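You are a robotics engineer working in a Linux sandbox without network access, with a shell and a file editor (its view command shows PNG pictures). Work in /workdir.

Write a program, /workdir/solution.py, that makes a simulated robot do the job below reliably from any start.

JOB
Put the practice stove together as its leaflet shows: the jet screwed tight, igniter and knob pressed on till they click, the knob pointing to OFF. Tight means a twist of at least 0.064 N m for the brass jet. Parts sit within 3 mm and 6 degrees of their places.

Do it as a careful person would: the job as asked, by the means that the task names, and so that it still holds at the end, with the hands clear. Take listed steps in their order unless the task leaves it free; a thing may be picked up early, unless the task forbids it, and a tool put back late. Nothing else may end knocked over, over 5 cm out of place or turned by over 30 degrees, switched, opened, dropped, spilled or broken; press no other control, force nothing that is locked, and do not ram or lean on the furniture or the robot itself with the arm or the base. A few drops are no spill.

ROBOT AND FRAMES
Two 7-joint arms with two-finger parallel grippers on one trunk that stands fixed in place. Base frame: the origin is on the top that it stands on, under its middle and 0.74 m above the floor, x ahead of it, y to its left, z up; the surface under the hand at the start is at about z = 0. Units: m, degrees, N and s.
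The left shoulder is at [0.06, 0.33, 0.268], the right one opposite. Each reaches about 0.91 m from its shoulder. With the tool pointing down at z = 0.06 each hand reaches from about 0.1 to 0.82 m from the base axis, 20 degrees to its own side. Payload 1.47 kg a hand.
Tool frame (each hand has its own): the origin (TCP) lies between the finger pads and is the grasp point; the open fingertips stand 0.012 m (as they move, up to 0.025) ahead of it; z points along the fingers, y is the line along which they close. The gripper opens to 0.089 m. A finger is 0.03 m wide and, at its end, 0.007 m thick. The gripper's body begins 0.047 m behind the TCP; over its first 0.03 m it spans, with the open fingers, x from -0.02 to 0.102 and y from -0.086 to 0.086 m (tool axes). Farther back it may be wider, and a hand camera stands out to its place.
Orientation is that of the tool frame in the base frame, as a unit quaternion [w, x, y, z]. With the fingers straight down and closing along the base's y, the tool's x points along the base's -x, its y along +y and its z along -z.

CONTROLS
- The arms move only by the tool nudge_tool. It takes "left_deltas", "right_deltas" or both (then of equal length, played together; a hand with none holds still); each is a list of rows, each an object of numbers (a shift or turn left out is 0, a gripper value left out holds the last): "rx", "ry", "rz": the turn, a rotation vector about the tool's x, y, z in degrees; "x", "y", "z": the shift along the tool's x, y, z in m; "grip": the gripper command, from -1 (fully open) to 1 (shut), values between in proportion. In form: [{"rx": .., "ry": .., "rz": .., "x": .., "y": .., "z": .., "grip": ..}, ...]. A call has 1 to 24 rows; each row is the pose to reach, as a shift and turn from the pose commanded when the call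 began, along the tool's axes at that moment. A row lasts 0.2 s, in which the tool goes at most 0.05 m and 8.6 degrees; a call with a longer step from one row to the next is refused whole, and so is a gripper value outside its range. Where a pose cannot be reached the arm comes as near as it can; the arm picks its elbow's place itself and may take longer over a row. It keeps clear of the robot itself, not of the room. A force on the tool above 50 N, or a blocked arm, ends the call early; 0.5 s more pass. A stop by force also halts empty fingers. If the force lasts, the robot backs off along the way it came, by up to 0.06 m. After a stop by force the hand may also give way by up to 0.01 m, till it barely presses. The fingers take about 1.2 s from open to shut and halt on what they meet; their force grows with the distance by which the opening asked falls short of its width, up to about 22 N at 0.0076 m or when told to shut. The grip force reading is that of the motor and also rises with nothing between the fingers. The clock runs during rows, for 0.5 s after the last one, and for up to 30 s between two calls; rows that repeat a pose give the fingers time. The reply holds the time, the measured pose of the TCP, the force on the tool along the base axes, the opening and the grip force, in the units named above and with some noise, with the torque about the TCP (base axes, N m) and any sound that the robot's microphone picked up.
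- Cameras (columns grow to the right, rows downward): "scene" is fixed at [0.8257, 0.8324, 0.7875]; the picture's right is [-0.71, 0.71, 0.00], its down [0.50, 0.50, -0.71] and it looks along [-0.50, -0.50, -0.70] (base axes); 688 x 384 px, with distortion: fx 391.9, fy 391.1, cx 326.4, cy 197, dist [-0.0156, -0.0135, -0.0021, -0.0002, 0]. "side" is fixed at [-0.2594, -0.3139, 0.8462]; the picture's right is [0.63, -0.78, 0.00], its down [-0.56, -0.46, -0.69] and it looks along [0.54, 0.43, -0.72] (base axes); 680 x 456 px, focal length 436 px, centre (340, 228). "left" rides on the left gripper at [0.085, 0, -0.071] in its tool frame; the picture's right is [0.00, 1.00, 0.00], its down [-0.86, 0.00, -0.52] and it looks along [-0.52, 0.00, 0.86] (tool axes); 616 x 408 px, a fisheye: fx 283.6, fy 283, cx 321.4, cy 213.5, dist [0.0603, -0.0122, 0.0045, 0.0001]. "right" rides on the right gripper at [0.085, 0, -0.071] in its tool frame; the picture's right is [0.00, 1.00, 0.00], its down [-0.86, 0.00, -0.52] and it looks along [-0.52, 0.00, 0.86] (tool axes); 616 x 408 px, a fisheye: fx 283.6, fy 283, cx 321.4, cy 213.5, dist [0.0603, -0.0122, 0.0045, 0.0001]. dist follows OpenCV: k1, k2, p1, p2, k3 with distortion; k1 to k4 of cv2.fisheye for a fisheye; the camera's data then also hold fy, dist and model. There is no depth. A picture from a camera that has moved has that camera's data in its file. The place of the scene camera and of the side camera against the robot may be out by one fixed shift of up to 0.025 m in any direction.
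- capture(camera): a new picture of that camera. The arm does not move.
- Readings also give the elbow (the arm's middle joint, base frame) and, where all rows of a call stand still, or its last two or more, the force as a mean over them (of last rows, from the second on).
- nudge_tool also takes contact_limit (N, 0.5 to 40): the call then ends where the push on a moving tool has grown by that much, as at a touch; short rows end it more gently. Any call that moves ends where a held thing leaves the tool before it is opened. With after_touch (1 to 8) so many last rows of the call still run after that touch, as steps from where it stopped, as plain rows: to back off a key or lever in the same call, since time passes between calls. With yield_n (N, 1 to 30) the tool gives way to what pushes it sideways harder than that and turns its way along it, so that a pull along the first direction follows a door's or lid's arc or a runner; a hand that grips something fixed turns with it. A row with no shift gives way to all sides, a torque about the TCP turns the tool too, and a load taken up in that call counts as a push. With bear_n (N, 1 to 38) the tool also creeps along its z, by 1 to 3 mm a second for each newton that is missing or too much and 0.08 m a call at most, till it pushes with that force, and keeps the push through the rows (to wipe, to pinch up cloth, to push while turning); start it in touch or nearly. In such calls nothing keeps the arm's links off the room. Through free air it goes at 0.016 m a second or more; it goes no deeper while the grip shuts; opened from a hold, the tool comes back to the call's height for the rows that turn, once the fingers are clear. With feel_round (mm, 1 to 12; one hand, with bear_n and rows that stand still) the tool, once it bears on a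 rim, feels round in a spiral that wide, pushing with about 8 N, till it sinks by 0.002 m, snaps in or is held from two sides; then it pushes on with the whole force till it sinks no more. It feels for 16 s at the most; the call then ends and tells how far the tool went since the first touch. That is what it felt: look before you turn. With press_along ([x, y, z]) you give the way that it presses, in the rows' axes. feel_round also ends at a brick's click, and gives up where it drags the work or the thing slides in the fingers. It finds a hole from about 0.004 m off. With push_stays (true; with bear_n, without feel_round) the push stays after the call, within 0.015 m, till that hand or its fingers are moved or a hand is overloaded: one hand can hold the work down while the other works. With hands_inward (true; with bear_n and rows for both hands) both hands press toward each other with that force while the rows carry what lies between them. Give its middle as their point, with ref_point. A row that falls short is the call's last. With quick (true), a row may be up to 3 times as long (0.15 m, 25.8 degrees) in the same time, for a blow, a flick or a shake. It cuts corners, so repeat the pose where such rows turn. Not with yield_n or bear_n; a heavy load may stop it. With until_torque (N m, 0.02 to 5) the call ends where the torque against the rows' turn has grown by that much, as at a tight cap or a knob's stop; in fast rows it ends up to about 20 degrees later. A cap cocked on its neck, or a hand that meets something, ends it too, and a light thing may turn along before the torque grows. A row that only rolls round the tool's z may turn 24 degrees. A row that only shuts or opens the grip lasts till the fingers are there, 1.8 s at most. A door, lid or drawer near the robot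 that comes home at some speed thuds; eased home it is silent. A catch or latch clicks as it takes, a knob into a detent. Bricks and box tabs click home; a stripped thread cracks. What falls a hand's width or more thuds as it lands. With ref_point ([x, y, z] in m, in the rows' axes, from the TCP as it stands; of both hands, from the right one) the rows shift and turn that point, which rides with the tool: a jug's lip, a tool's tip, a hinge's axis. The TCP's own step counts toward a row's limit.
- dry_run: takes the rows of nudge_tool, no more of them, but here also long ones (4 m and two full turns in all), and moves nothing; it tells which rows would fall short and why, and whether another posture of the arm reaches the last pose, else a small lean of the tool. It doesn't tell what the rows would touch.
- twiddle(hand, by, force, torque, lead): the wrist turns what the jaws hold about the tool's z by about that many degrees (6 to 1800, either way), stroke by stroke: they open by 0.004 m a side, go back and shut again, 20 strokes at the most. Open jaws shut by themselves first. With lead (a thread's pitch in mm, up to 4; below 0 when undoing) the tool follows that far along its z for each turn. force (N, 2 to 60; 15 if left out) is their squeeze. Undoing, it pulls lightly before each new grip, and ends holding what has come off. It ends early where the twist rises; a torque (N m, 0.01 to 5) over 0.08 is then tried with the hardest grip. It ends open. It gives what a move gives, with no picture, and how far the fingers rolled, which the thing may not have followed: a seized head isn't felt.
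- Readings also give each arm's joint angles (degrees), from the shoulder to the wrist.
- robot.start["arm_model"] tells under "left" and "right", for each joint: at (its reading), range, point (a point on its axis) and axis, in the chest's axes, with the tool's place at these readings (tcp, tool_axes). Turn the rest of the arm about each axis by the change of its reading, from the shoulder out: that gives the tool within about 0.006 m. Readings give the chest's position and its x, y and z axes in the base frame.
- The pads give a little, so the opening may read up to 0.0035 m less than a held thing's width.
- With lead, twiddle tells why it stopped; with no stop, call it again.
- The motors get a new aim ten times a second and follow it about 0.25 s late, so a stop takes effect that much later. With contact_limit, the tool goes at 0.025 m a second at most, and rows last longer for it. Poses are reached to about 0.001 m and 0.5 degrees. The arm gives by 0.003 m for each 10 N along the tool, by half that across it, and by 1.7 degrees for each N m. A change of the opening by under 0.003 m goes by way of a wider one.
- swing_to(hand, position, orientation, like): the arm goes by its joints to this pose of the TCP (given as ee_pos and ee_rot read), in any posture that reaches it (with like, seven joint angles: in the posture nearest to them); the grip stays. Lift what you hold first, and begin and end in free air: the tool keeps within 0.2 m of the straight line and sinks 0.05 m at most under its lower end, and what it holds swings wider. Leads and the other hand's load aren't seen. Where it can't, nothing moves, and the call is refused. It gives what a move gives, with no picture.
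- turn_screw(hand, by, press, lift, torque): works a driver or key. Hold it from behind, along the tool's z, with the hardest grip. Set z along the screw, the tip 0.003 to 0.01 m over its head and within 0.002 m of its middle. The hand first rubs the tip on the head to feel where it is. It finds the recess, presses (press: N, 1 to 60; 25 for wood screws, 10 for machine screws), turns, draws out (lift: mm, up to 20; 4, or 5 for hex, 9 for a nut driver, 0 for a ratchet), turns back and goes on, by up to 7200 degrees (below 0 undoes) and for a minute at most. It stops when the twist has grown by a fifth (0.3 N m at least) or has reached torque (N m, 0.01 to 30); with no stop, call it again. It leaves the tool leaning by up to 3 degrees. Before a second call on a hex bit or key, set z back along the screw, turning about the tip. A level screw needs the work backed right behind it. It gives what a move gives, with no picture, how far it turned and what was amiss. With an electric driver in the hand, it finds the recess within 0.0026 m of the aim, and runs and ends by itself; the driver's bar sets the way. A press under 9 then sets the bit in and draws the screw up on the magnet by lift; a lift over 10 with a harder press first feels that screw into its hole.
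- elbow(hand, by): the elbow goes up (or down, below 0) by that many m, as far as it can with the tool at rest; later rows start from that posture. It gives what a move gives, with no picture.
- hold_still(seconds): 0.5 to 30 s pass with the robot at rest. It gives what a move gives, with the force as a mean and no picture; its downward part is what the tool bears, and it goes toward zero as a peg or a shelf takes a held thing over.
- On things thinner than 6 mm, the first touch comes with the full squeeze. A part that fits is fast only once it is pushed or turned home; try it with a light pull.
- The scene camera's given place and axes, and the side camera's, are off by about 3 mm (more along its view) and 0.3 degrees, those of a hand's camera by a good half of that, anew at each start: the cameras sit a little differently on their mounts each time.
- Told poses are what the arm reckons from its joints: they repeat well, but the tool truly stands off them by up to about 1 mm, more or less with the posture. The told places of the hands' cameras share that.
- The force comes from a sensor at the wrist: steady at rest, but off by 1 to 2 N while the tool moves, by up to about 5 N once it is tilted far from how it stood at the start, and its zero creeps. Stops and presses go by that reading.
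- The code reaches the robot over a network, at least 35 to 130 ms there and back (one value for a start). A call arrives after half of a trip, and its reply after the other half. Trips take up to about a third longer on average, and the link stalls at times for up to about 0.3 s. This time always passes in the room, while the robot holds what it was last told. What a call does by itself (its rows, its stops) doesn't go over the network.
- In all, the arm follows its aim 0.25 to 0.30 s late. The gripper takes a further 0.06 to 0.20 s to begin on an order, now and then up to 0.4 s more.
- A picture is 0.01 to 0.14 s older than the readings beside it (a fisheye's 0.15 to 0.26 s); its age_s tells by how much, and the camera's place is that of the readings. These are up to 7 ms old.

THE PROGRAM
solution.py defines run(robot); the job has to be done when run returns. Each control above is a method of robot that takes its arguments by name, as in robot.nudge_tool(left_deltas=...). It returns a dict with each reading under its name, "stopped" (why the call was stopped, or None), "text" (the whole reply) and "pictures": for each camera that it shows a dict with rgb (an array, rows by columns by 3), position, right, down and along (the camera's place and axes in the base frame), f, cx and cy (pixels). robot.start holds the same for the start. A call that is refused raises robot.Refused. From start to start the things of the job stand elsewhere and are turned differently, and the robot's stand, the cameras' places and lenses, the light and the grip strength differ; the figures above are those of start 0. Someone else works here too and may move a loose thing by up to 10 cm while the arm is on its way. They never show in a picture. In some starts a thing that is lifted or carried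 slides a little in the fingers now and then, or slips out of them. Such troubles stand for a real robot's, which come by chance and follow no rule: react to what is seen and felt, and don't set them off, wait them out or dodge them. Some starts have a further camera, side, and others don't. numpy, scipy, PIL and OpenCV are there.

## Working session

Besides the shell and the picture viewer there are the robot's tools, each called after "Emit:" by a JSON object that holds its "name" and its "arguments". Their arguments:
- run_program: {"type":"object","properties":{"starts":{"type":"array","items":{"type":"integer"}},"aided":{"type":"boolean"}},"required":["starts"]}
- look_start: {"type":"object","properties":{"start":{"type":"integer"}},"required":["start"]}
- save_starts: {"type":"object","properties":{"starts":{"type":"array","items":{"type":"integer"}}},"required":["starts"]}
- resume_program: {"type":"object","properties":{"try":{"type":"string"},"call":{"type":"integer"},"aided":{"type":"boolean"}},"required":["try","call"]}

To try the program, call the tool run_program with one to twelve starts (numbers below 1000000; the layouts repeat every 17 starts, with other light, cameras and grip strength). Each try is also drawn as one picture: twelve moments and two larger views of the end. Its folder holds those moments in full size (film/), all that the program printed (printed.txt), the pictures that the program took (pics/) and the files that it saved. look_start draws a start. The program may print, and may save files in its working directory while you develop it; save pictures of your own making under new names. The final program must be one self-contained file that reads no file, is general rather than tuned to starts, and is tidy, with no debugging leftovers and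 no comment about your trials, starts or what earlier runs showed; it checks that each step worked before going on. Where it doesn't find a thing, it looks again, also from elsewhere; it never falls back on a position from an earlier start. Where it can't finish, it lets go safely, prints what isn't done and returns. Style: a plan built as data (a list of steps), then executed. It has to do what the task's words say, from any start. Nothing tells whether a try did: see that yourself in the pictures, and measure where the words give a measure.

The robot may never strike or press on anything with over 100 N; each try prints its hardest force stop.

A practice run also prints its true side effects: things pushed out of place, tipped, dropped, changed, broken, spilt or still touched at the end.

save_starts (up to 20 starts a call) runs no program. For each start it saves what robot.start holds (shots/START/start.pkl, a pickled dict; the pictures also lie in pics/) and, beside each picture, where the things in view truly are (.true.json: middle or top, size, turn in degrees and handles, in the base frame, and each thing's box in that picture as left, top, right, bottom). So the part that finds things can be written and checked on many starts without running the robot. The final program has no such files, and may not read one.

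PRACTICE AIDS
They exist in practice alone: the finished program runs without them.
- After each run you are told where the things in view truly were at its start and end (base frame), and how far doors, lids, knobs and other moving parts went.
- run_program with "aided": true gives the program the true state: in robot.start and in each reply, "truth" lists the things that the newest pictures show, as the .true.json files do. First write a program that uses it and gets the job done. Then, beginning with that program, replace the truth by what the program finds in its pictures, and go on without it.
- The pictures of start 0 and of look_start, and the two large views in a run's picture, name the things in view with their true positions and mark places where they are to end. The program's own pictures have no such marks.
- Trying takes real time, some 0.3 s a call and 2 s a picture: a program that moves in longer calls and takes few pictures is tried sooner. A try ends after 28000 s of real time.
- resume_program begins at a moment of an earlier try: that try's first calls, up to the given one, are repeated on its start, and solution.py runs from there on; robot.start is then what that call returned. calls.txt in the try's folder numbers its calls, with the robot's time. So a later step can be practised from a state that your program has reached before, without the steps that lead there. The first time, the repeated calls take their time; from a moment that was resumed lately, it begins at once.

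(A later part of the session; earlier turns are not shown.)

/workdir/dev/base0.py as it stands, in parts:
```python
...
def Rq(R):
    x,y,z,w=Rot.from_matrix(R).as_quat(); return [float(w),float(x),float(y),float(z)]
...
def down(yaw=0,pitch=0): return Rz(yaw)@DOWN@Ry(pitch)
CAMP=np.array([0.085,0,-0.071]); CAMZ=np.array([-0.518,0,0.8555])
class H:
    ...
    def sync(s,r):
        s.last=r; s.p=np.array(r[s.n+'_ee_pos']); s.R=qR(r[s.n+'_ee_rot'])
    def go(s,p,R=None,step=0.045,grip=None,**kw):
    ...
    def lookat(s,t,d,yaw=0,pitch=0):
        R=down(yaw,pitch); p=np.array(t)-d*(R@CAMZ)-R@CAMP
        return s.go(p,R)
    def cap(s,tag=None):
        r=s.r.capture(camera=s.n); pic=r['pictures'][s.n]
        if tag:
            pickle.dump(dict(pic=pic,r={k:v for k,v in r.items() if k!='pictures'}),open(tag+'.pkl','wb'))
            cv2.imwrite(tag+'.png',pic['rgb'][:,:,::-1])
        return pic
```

```bash
cd /workdir; ls runs/002_start4 runs/002_start4/*/; cat runs/002_start4/calls.txt | head; cat > dev/cam.py <<'EOF'
import numpy as np, cv2, pickle
def project(c,P):
    P=np.asarray(P,float); d=P-c['position']
    x=d@c['right']; y=d@c['down']; z=d@c['along']
    fy=c.get('fy',c['f']); k=c.get('dist')
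    if c.get('model')=='fisheye':
        r=np.hypot(x,y)+1e-12; t=np.arctan2(r,z); t2=t*t
        s=t*(1+t2*(k[0]+t2*(k[1]+t2*(k[2]+t2*k[3]))))/r
        a,b=x*s,y*s
    else:
        a,b=x/z,y/z
        if k is not None:
            r2=a*a+b*b; g=1+r2*(k[0]+r2*(k[1]+r2*k[4]))
            a,b=a*g+2*k[2]*a*b+k[3]*(r2+2*a*a), b*g+k[2]*(r2+2*b*b)+2*k[3]*a*b
    return np.stack([c['f']*a+c['cx'],fy*b+c['cy']],-1)
def plane(c,o,u,v,w,h,res,interp=cv2.INTER_CUBIC):
    a,b=np.meshgrid((np.arange(w)-(w-1)/2)*res,(np.arange(h)-(h-1)/2)*res)
    P=np.array(o)+a[...,None]*np.array(u)+b[...,None]*np.array(v)
    uv=project(c,P).astype(np.float32)
    return cv2.remap(c['rgb'],uv[...,0],uv[...,1],interp)[:,:,::-1]
def load(f): return pickle.load(open(f,'rb'))['pic']
def grid(ims,n):
    ims=list(ims)
    while len(ims)%n: ims.append(np.zeros_like(ims[0]))
    return np.vstack([np.hstack(ims[i:i+n]) for i in range(0,len(ims),n)])
EOF
cd runs/002_start4; python3 -c "
import sys; sys.path.insert(0,'/workdir/dev')
from cam import *
import glob
fs=sorted(glob.glob('**/leaf*.pkl',recursive=True)); print(fs)
ims=[cv2.rotate(load(f)['rgb'][:,:,::-1],cv2.ROTATE_180) for f in fs]
ims=ims[:4]+ims[4:8][::-1]+ims[8:]
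cv2.imwrite('/workdir/v/a.png',grid([i[60:350,130:480] for i in ims],4))
"
```

```text
runs/002_start4:
calls.txt
film
film.png
leaf00.pkl
leaf00.png
leaf01.pkl
leaf01.png
leaf02.pkl
leaf02.png
leaf03.pkl
leaf03.png
leaf04.pkl
leaf04.png
leaf05.pkl
leaf05.png
leaf06.pkl
leaf06.png
leaf07.pkl
leaf07.png
leaf08.pkl
leaf08.png
leaf09.pkl
leaf09.png
leaf10.pkl
leaf10.png
leaf11.pkl
leaf11.png
pics
printed.txt
solution.py

runs/002_start4/film/:
00_0s.png
01_0s.png
02_6s.png
03_6s.png
04_12s.png
05_12s.png
06_17s.png
07_17s.png
08_19s.png
09_19s.png
10_19s.png
11_19s.png

runs/002_start4/pics/:
000_left.json
000_left.png
000_right.json
000_right.png
000_scene.json
000_scene.png
000_side.json
000_side.png
003_left.json
003_left.png
005_left.json
005_left.png
008_left.json
008_left.png
010_left.json
010_left.png
012_left.json
012_left.png
014_left.json
014_left.png
017_left.json
017_left.png
019_left.json
019_left.png
021_left.json
021_left.png
023_left.json
023_left.png
026_left.json
026_left.png
028_left.json
028_left.png
029_scene.json
029_scene.png
1 1.0 s nudge_tool
2 2.9 s nudge_tool
3 3.1 s capture
4 4.4 s nudge_tool
5 4.5 s capture
6 5.9 s nudge_tool
7 6.0 s capture
8 7.3 s nudge_tool
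9 7.5 s capture
10 8.7 s nudge_tool
['leaf00.pkl', 'leaf01.pkl', 'leaf02.pkl', 'leaf03.pkl', 'leaf04.pkl', 'leaf05.pkl', 'leaf06.pkl', 'leaf07.pkl', 'leaf08.pkl', 'leaf09.pkl', 'leaf10.pkl', 'leaf11.pkl']
```

View /workdir/v/a.png

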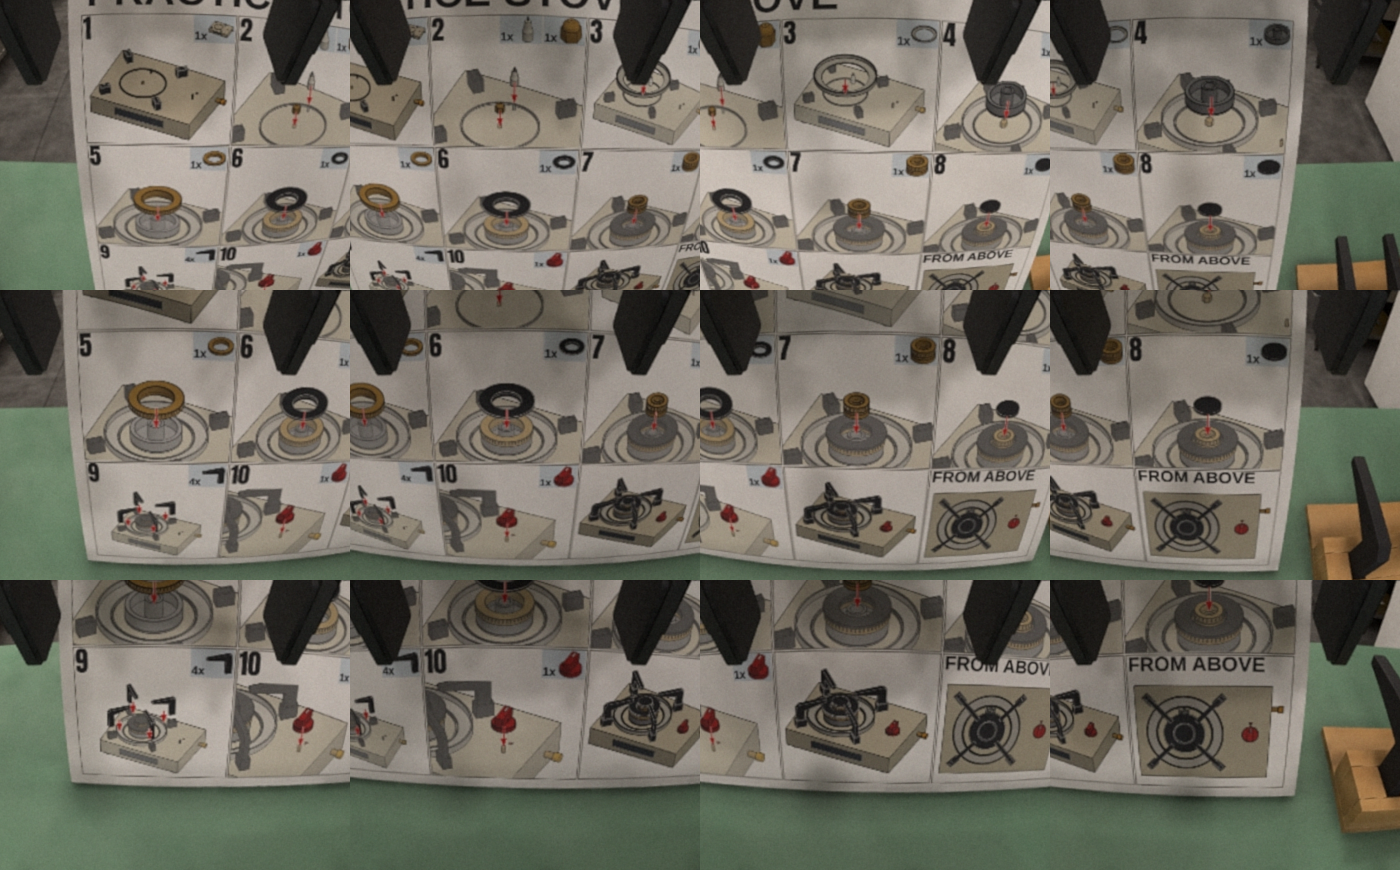

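```bash
cd /workdir/runs/002_start4; python3 -c "
import sys; sys.path.insert(0,'/workdir/dev')
from cam import *
import glob
fs=sorted(glob.glob('**/leaf*.pkl',recursive=True))
ims=[cv2.rotate(load(f)['rgb'][:,:,::-1],cv2.ROTATE_180) for f in fs]
ims=ims[:4]+ims[4:8][::-1]+ims[8:]
sel=[ims[0][70:220,200:380],ims[1][70:220,200:380],ims[2][70:220,200:380],ims[3][70:220,200:380],ims[4][90:240,200:380],ims[11][120:270,200:380]]
cv2.imwrite('/workdir/v/a.png',grid([cv2.convertScaleAbs(cv2.resize(i,None,fx=3.6,fy=3.6,interpolation=cv2.INTER_CUBIC),alpha=1.6) for i in sel],3))
"
```

```text
(no output)
```

View /workdir/v/a.png

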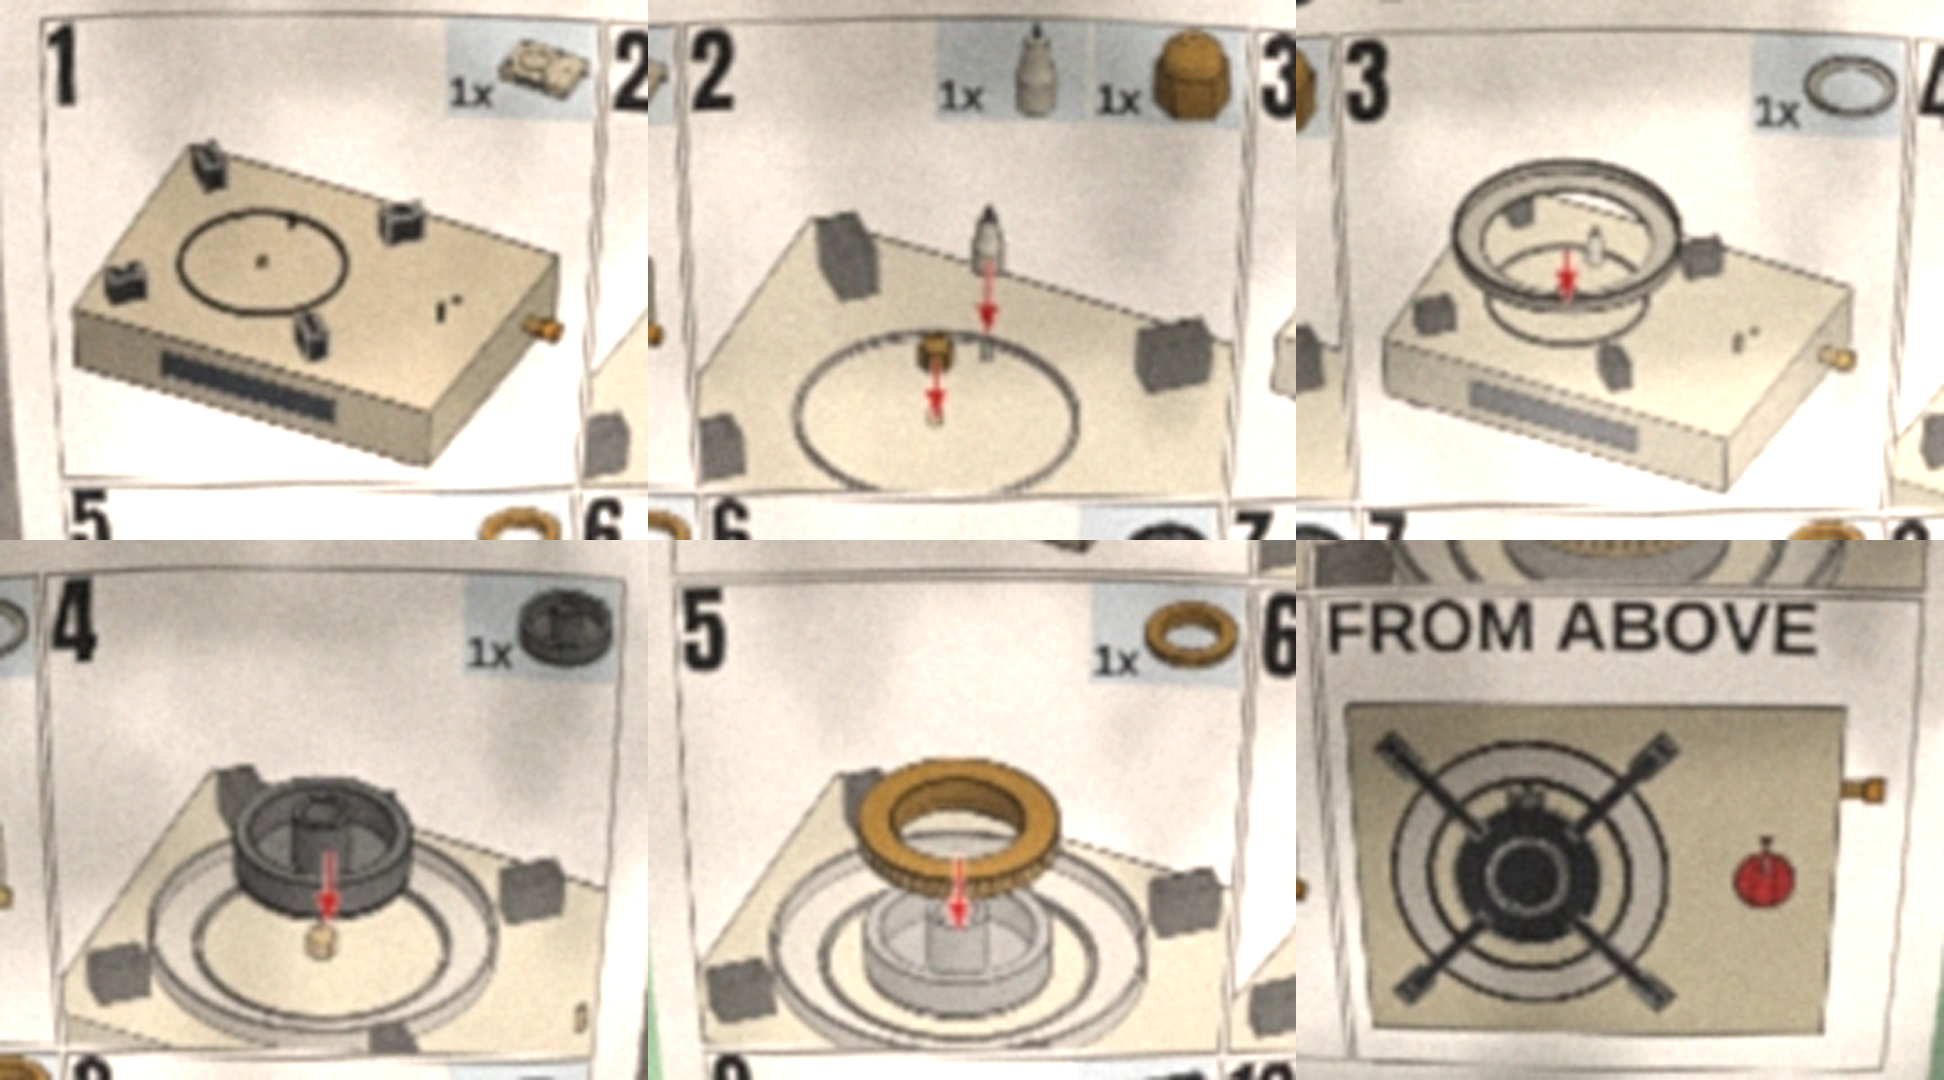

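View /workdir/runs/002_start4/film.png

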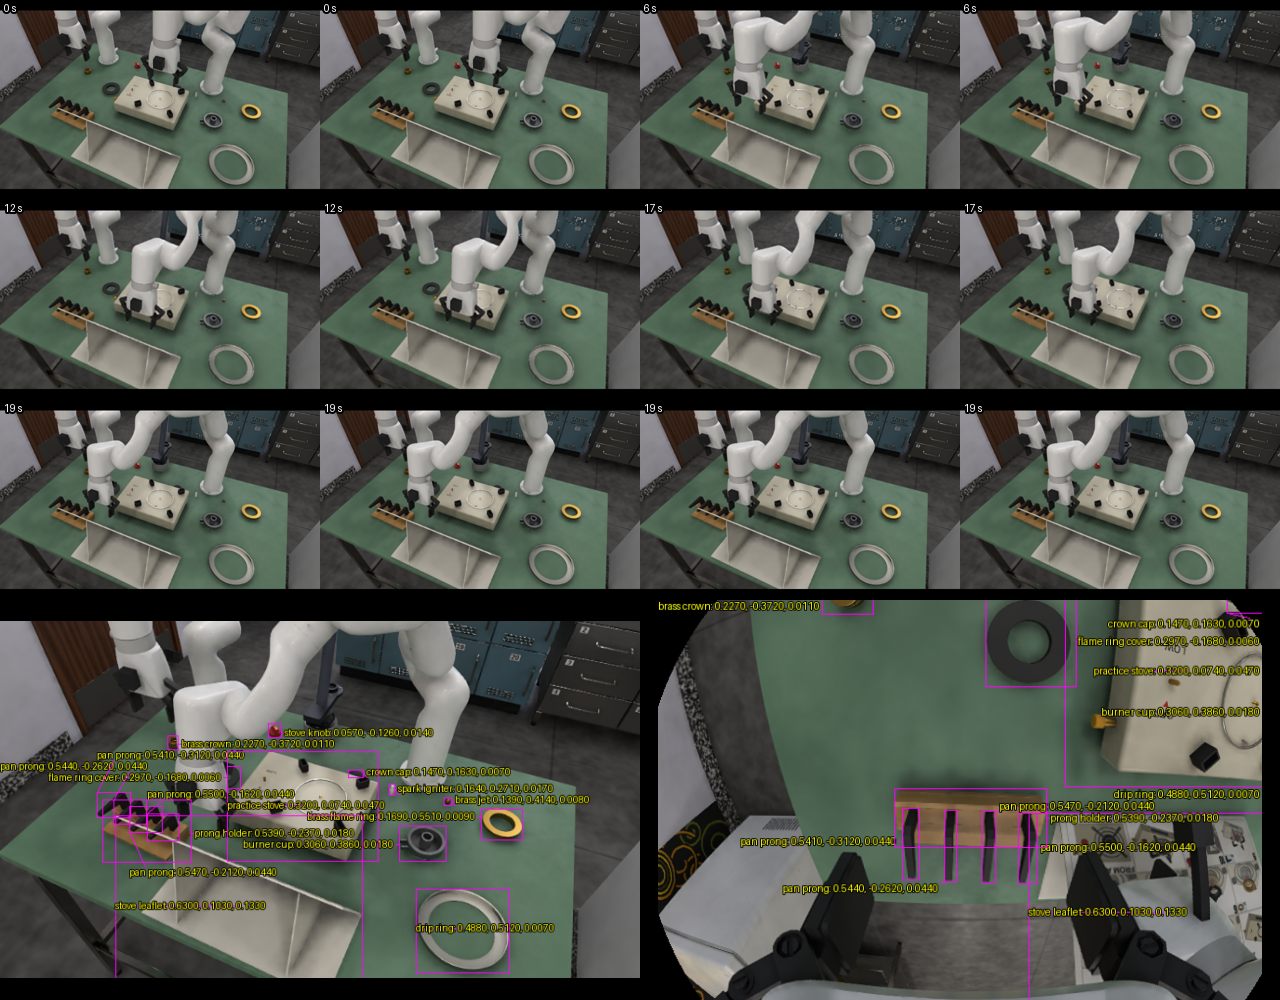

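```bash
cd /workdir; cat dev/base0.py > solution.py; cat >> solution.py <<'EOF'
def run(robot):
    L=H(robot,'left'); R=H(robot,'right')
    T={t['name']:np.array(t['centre']) for t in robot.start['truth']}
    def views(h,tag,t,vs):
        for k,(d,yaw,pitch) in enumerate(vs):
            h.lookat(t,d,yaw,pitch); h.cap(f'{tag}{k}')
        h.go(h.p+[0,0,0.12])
    R.go([0.3,-0.4,0.3])
    views(L,'stove',[0.32,0.135,0.07],[(0.26,0,31),(0.17,0,31),(0.16,0,0),(0.16,-60,0),(0.19,0,-12)])
    views(L,'spin',[0.32,-0.03,0.07],[(0.16,0,31),(0.15,0,0),(0.15,-70,0),(0.15,40,0)])
    L.go([0.32,0.3,0.25],down())
    views(L,'cup',T['burner cup'],[(0.17,0,31),(0.16,0,0),(0.16,-60,0),(0.18,60,-10)])
    views(L,'drip',T['drip ring'],[(0.2,0,31),(0.18,0,0),(0.18,40,-15)])
    L.go([0.3,0.5,0.2],down(60))
    views(L,'flame',T['brass flame ring'],[(0.16,60,31),(0.16,60,0),(0.17,90,-12)])
    L.go([0.35,0.45,0.25],down(0))
    views(R,'cover',T['flame ring cover'],[(0.17,0,31),(0.16,0,0),(0.18,40,-15)])
    views(R,'crown',T['brass crown'],[(0.16,60,31),(0.15,60,0),(0.16,70,-12)])
    R.go([0.45,-0.25,0.25],down(0))
    views(R,'prong',[0.545,-0.237,0.06],[(0.2,0,31),(0.19,0,0),(0.2,70,0),(0.23,80,-25)])
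    views(R,'knob',T['stove knob'],[(0.16,90,31),(0.15,90,0),(0.15,130,0)])
EOF
```

```text
(no output)
```

Emit:
{"name": "run_program", "arguments": {"starts": [4], "aided": true}}

```text
start 4: the program ran to its end; ended at 97 s after 78 calls; force stops 0; side effects: none; picture: runs/003_start4/film.png
truly, at the start (base frame, m): drip ring middle [0.488, 0.512, 0.007], turned 97.0 degrees; burner cup middle [0.306, 0.386, 0.018], turned -156.0 degrees; brass flame ring middle [0.169, 0.551, 0.009], turned 101.0 degrees; flame ring cover middle [0.297, -0.168, 0.006], turned 93.0 degrees; brass crown middle [0.227, -0.372, 0.011], turned 102.0 degrees; crown cap middle [0.147, 0.163, 0.007], turned -163.0 degrees; pan prong middle [0.55, -0.162, 0.044], turned 177.0 degrees; pan prong middle [0.547, -0.212, 0.044], turned 177.0 degrees; pan prong middle [0.544, -0.262, 0.044], turned 177.0 degrees; pan prong middle [0.541, -0.312, 0.044], turned 177.0 degrees; brass jet middle [0.139, 0.414, 0.008], turned -172.0 degrees; spark igniter middle [0.164, 0.271, 0.017], turned -160.0 degrees; stove knob middle [0.057, -0.126, 0.014], turned -40.0 degrees; prong holder middle [0.539, -0.237, 0.018], turned -93.0 degrees; practice stove middle [0.32, 0.074, 0.047], turned -90.0 degrees; stove leaflet middle [0.63, 0.103, 0.133], turned -91.0 degrees
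truly, at the end (base frame, m): drip ring middle [0.488, 0.512, 0.007], turned 97.0 degrees; burner cup middle [0.306, 0.386, 0.018], turned -156.0 degrees; brass flame ring middle [0.169, 0.551, 0.009], turned 101.0 degrees; flame ring cover middle [0.297, -0.168, 0.006], turned 93.0 degrees; brass crown middle [0.227, -0.372, 0.011], turned 102.0 degrees; crown cap middle [0.147, 0.163, 0.007], turned -163.0 degrees; pan prong middle [0.55, -0.162, 0.044], turned 177.0 degrees; pan prong middle [0.547, -0.212, 0.044], turned 177.0 degrees; pan prong middle [0.544, -0.262, 0.044], turned 177.0 degrees; pan prong middle [0.541, -0.312, 0.044], turned 177.0 degrees; brass jet middle [0.139, 0.414, 0.008], turned -172.0 degrees; spark igniter middle [0.164, 0.271, 0.017], turned -160.0 degrees; stove knob middle [0.057, -0.126, 0.014], turned -40.0 degrees; practice stove middle [0.32, 0.074, 0.047], turned -90.0 degrees
go right [ 0.2306 -0.3657  0.0683] err 0.0137 None
go right [ 0.223  -0.3829  0.0759] err 0.0342 None
go right [ 0.5386 -0.2545  0.1601] err 0.0056 None
go right [ 0.5304 -0.3198  0.1596] err 0.0706 None
```

```bash
cd /workdir/runs/003_start4; python3 -c "
import sys; sys.path.insert(0,'/workdir/dev')
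from cam import *
ims=[cv2.rotate(load(f'{f}.pkl')['rgb'][:,:,::-1],cv2.ROTATE_180) for f in ['stove0','stove1','stove2','stove3','stove4','spin0','spin1','spin2','spin3']]
cv2.imwrite('/workdir/v/a.png',grid(ims,3))
ims=[cv2.resize(cv2.rotate(load(f'{f}.pkl')['rgb'][:,:,::-1],cv2.ROTATE_180)[94:294,194:394],None,fx=2,fy=2,interpolation=cv2.INTER_CUBIC) for f in ['cup0','cup1','cup2','cup3','flame0','flame1','flame2','cover0','cover1','cover2','crown0','crown1','knob0','knob1','knob2']]
cv2.imwrite('/workdir/v/b.png',cv2.convertScaleAbs(grid(ims,5),alpha=1.4))
ims=[cv2.rotate(load(f'{f}.pkl')['rgb'][:,:,::-1],cv2.ROTATE_180) for f in ['drip0','drip1','drip2','prong0','prong1','prong2','prong3']]
cv2.imwrite('/workdir/v/c.png',grid(ims,3))
"
```

```text
(no output)
```

View /workdir/v/a.png

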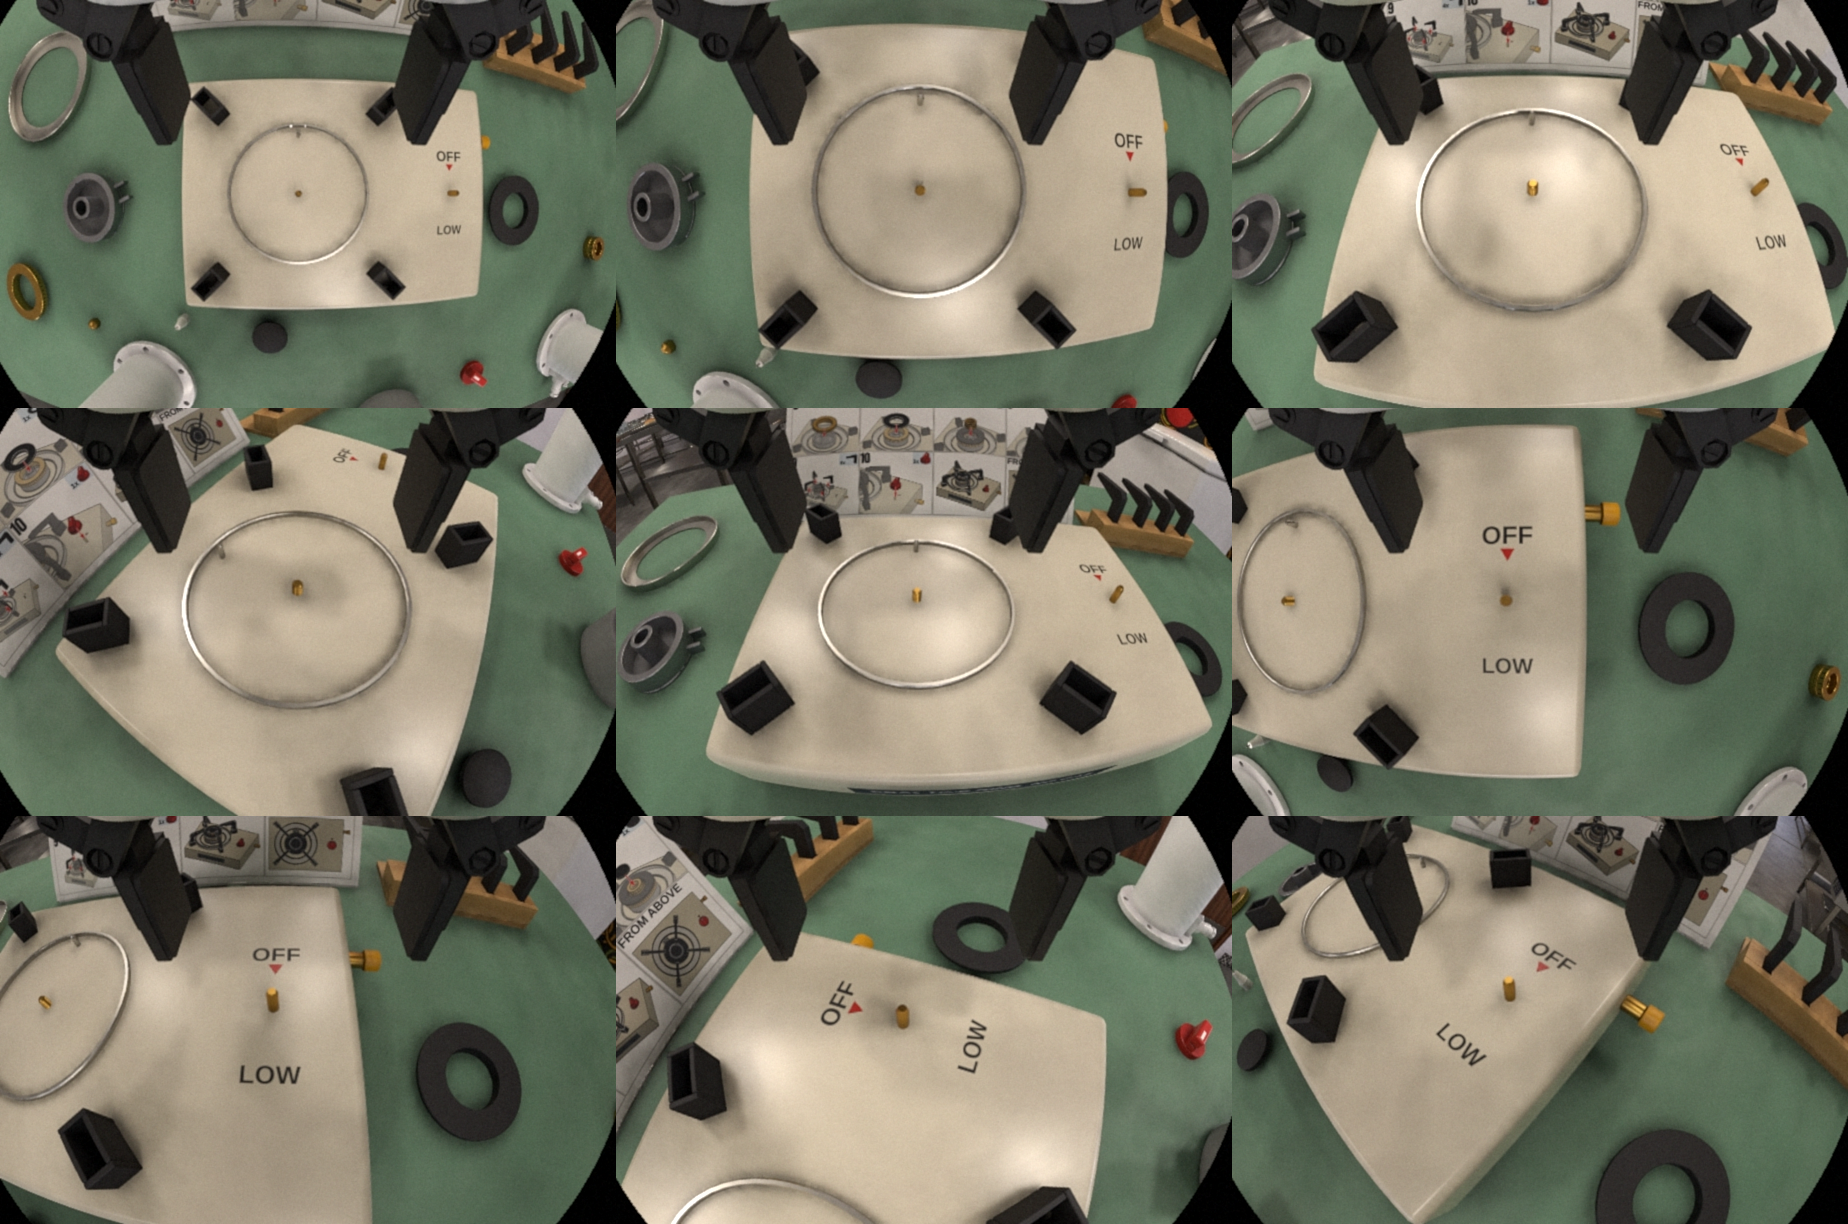

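View /workdir/v/b.png

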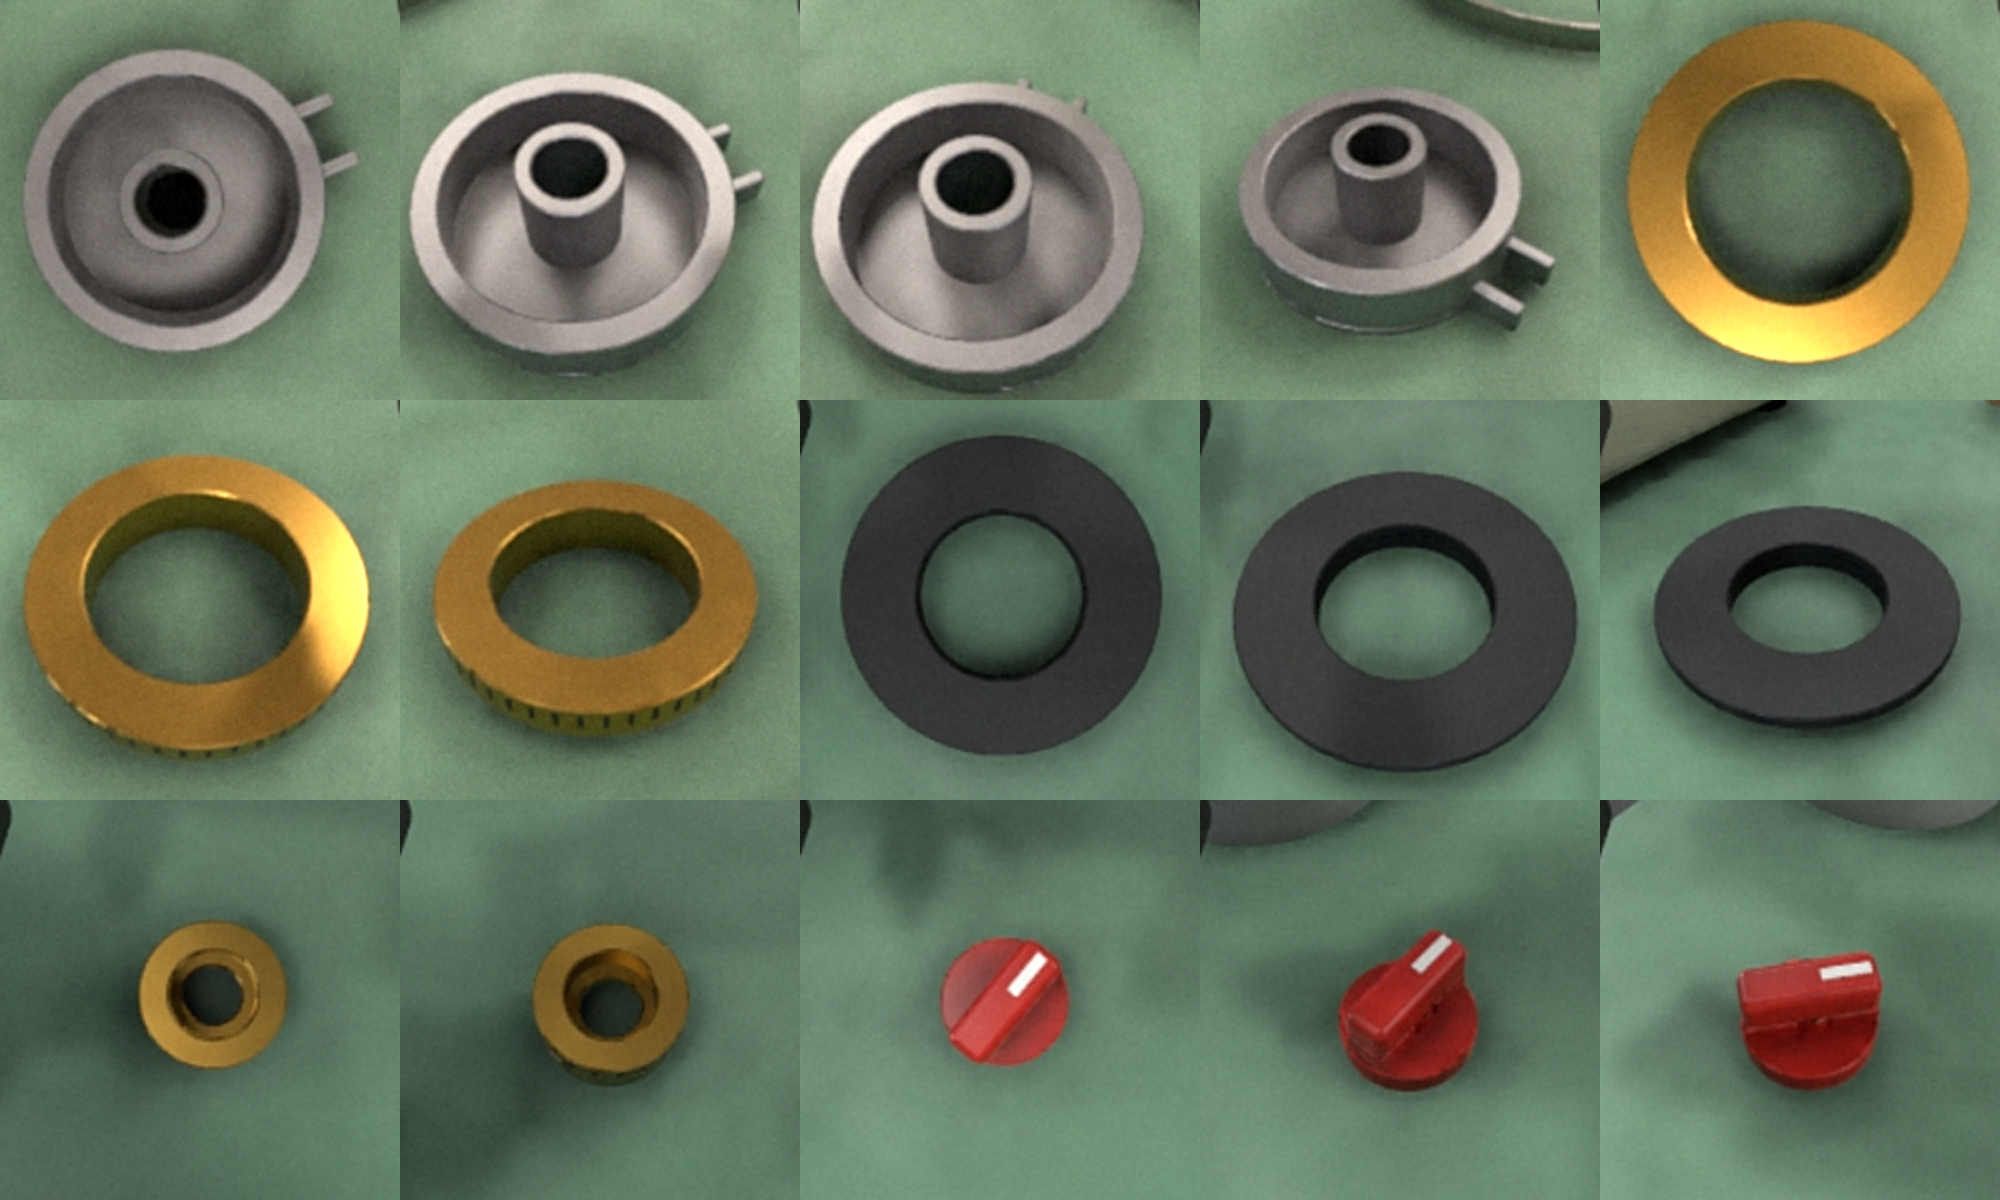

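View /workdir/v/c.png

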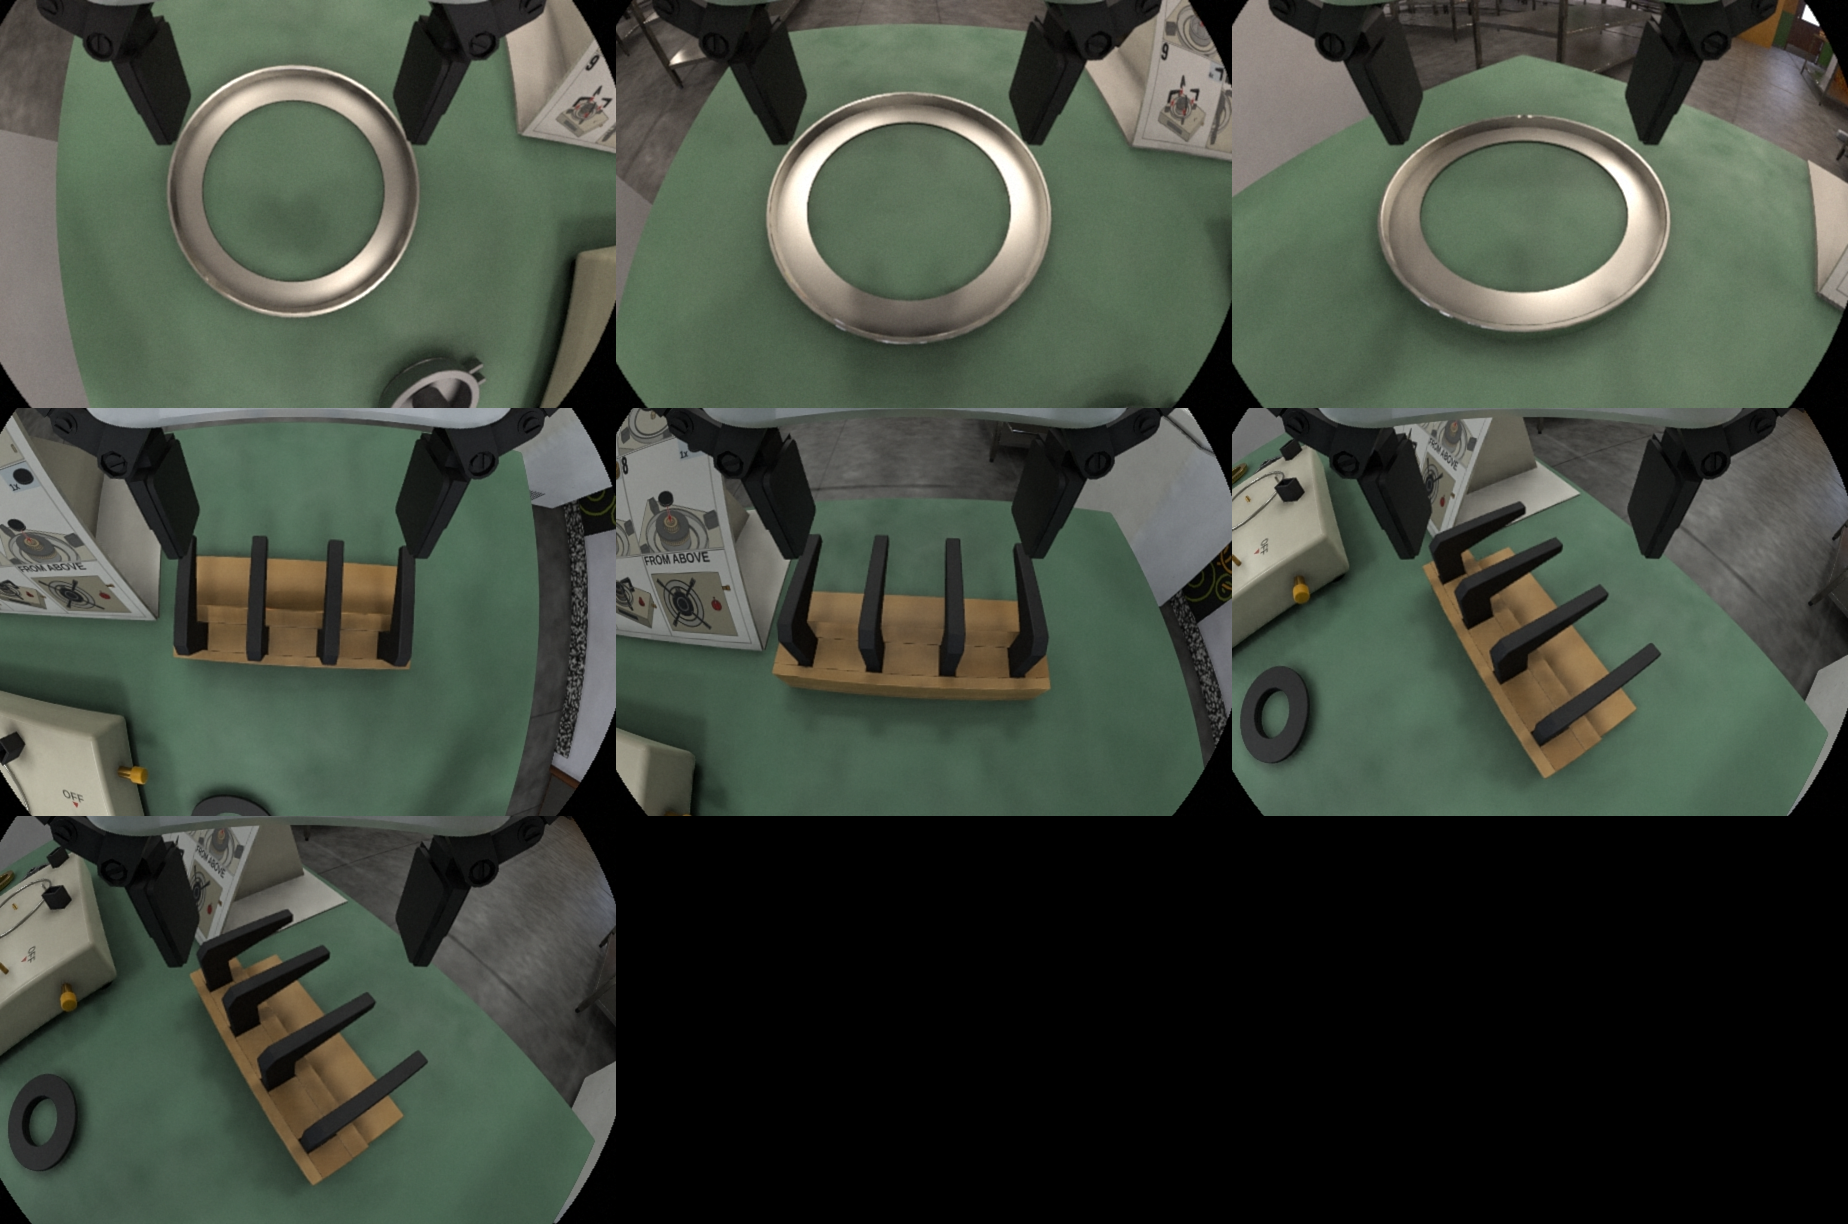

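```bash
cd /workdir; cat > dev/kin0.py <<'EOF'
class Kin:
    def __init__(s,start,n):
        m=start['arm_model'][n]; c=np.array(start['chest position']); A=np.array(start['chest axes']).T
        s.at=np.array(m['at']); s.lim=np.array(m['range'])
        s.pt=np.array(m['point'])@A.T+c; s.ax=np.array(m['axis'])@A.T; s.ax/=np.linalg.norm(s.ax,axis=1)[:,None]
        s.tcp=A@m['tcp']+c; s.R0=A@np.array(m['tool_axes']).T
    def fk(s,q):
        R=np.eye(3); t=np.zeros(3); P=[];A=[]
        for i in range(7):
            P.append(R@s.pt[i]+t); A.append(R@s.ax[i])
            Q=Rot.from_rotvec(s.ax[i]*(q[i]-s.at[i]),degrees=True).as_matrix()
            t=t+R@(s.pt[i]-Q@s.pt[i]); R=R@Q
        return R@s.tcp+t,R@s.R0,np.array(P),np.array(A)
    def ik(s,p,R,q0):
        q=np.array(q0,float)
        for it in range(200):
            pp,RR,P,A=s.fk(q)
            e=np.r_[p-pp,0.3*Rot.from_matrix(R@RR.T).as_rotvec()]
            if np.linalg.norm(e)<1e-5: return q
            J=np.vstack([np.cross(A,pp-P).T,0.3*A.T])
            dq=J.T@np.linalg.solve(J@J.T+1e-4*np.eye(6),e); dq*=min(1,0.3/np.abs(dq).max())
            q=np.clip(q+np.degrees(dq),s.lim[:,0],s.lim[:,1])
        return None
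EOF
cat dev/base0.py dev/kin0.py > solution.py; cat >> solution.py <<'EOF'
np.set_printoptions(precision=4,suppress=True,linewidth=200)
def run(robot):
    L=H(robot,'left'); R=H(robot,'right')
    K={n:Kin(robot.start,n) for n in('left','right')}
    for n in K: print(n,K[n].fk(np.zeros(7)))
    # swing test
    k=K['right']
    for p,yaw,seed in [([0.35,-0.35,0.25],0,[0,0,0,60,0,60,-170]),([0.35,-0.35,0.25],90,[30,0,-30,60,0,60,-90]),([0.25,-0.5,0.15],90,[0,0,0,60,0,60,-90]),([0.35,-0.33,0.15],90,[0,0,0,60,0,60,-90])]:
        q=k.ik(np.array(p),down(yaw),seed); t0=time.time()
        if q is None: print('noik'); continue
        try:
            r=robot.swing_to(hand='right',position=p,orientation=Rq(down(yaw)),like=q.tolist()); R.sync(r)
            print('want',q.round(1),'got',r['right_joint angles'],r['clock'],R.p,k.fk(r['right_joint angles'])[0],r['text'].split('\n')[0][:200])
            r=R.go(R.p+[0,0,-0.05]); print('  after nudge',r['right_joint angles'],r['clock'])
            r=R.go(R.p+[0,0,0.05]); print('  after nudge',r['right_joint angles'],r['clock'])
        except robot.Refused as e: print('refused',e)
    print(robot.dry_run(right_deltas=[dict(y=0.25)])['text'])
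    print(robot.dry_run(right_deltas=[dict(y=-0.25)])['text'])
    R.go([0.4,-0.42,0.05])
    for g in [-1,-0.6,-0.2,0.2,0.5,0.7,0.85,1]:
        r=robot.nudge_tool(right_deltas=[dict(grip=g)]); R.sync(r)
        R.go([0.4,-0.42,0.032],down(90))
        r=R.go([0.4,-0.42,0.005],step=0.002,contact_limit=3); r=robot.hold_still(seconds=0.5)
        print(g,r['right_opening'],r['right_gripper_force'],r['right_ee_pos'],r['right_force'])
        R.go([0.4,-0.42,0.04])
    R.go([0.33,-0.2,0.3]); R.go([0.33,-0.1,0.3],down(0))
    # side view of right gripper by left camera: optical axis along -y
    Rl=np.array([[0,0,-1.],[-1,0,0],[0,1,0]]).T  # placeholder
    along=np.array([0,-1.,0]); right=np.array([-1.,0,0]); dn=np.cross(along,right)
    C=np.array([[0,1,0],[-0.8555,0,-0.518],[-0.518,0,0.8555]])
    Rl=np.array([right,dn,along]).T@C
    pl=np.array([0.33,0.16,0.37])-Rl@CAMP
    q=K['left'].ik(pl,Rl,robot.start['left_joint angles']); print(q,pl)
    L.go([0.35,0.25,0.35])
    r=robot.swing_to(hand='left',position=pl.tolist(),orientation=Rq(Rl)); L.sync(r)
    for yaw in(0,90):
        R.go([0.33,-0.1,0.3],down(yaw+0.0))
        for g in([1,-1] if yaw==0 else [-1,0,0.5,1]):
            robot.nudge_tool(right_deltas=[dict(grip=g)]); robot.hold_still(seconds=0.5)
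            L.cap(f'grip{yaw}_{g}'); R.cap(f'self{yaw}_{g}')
EOF
```

```text
(no output)
```

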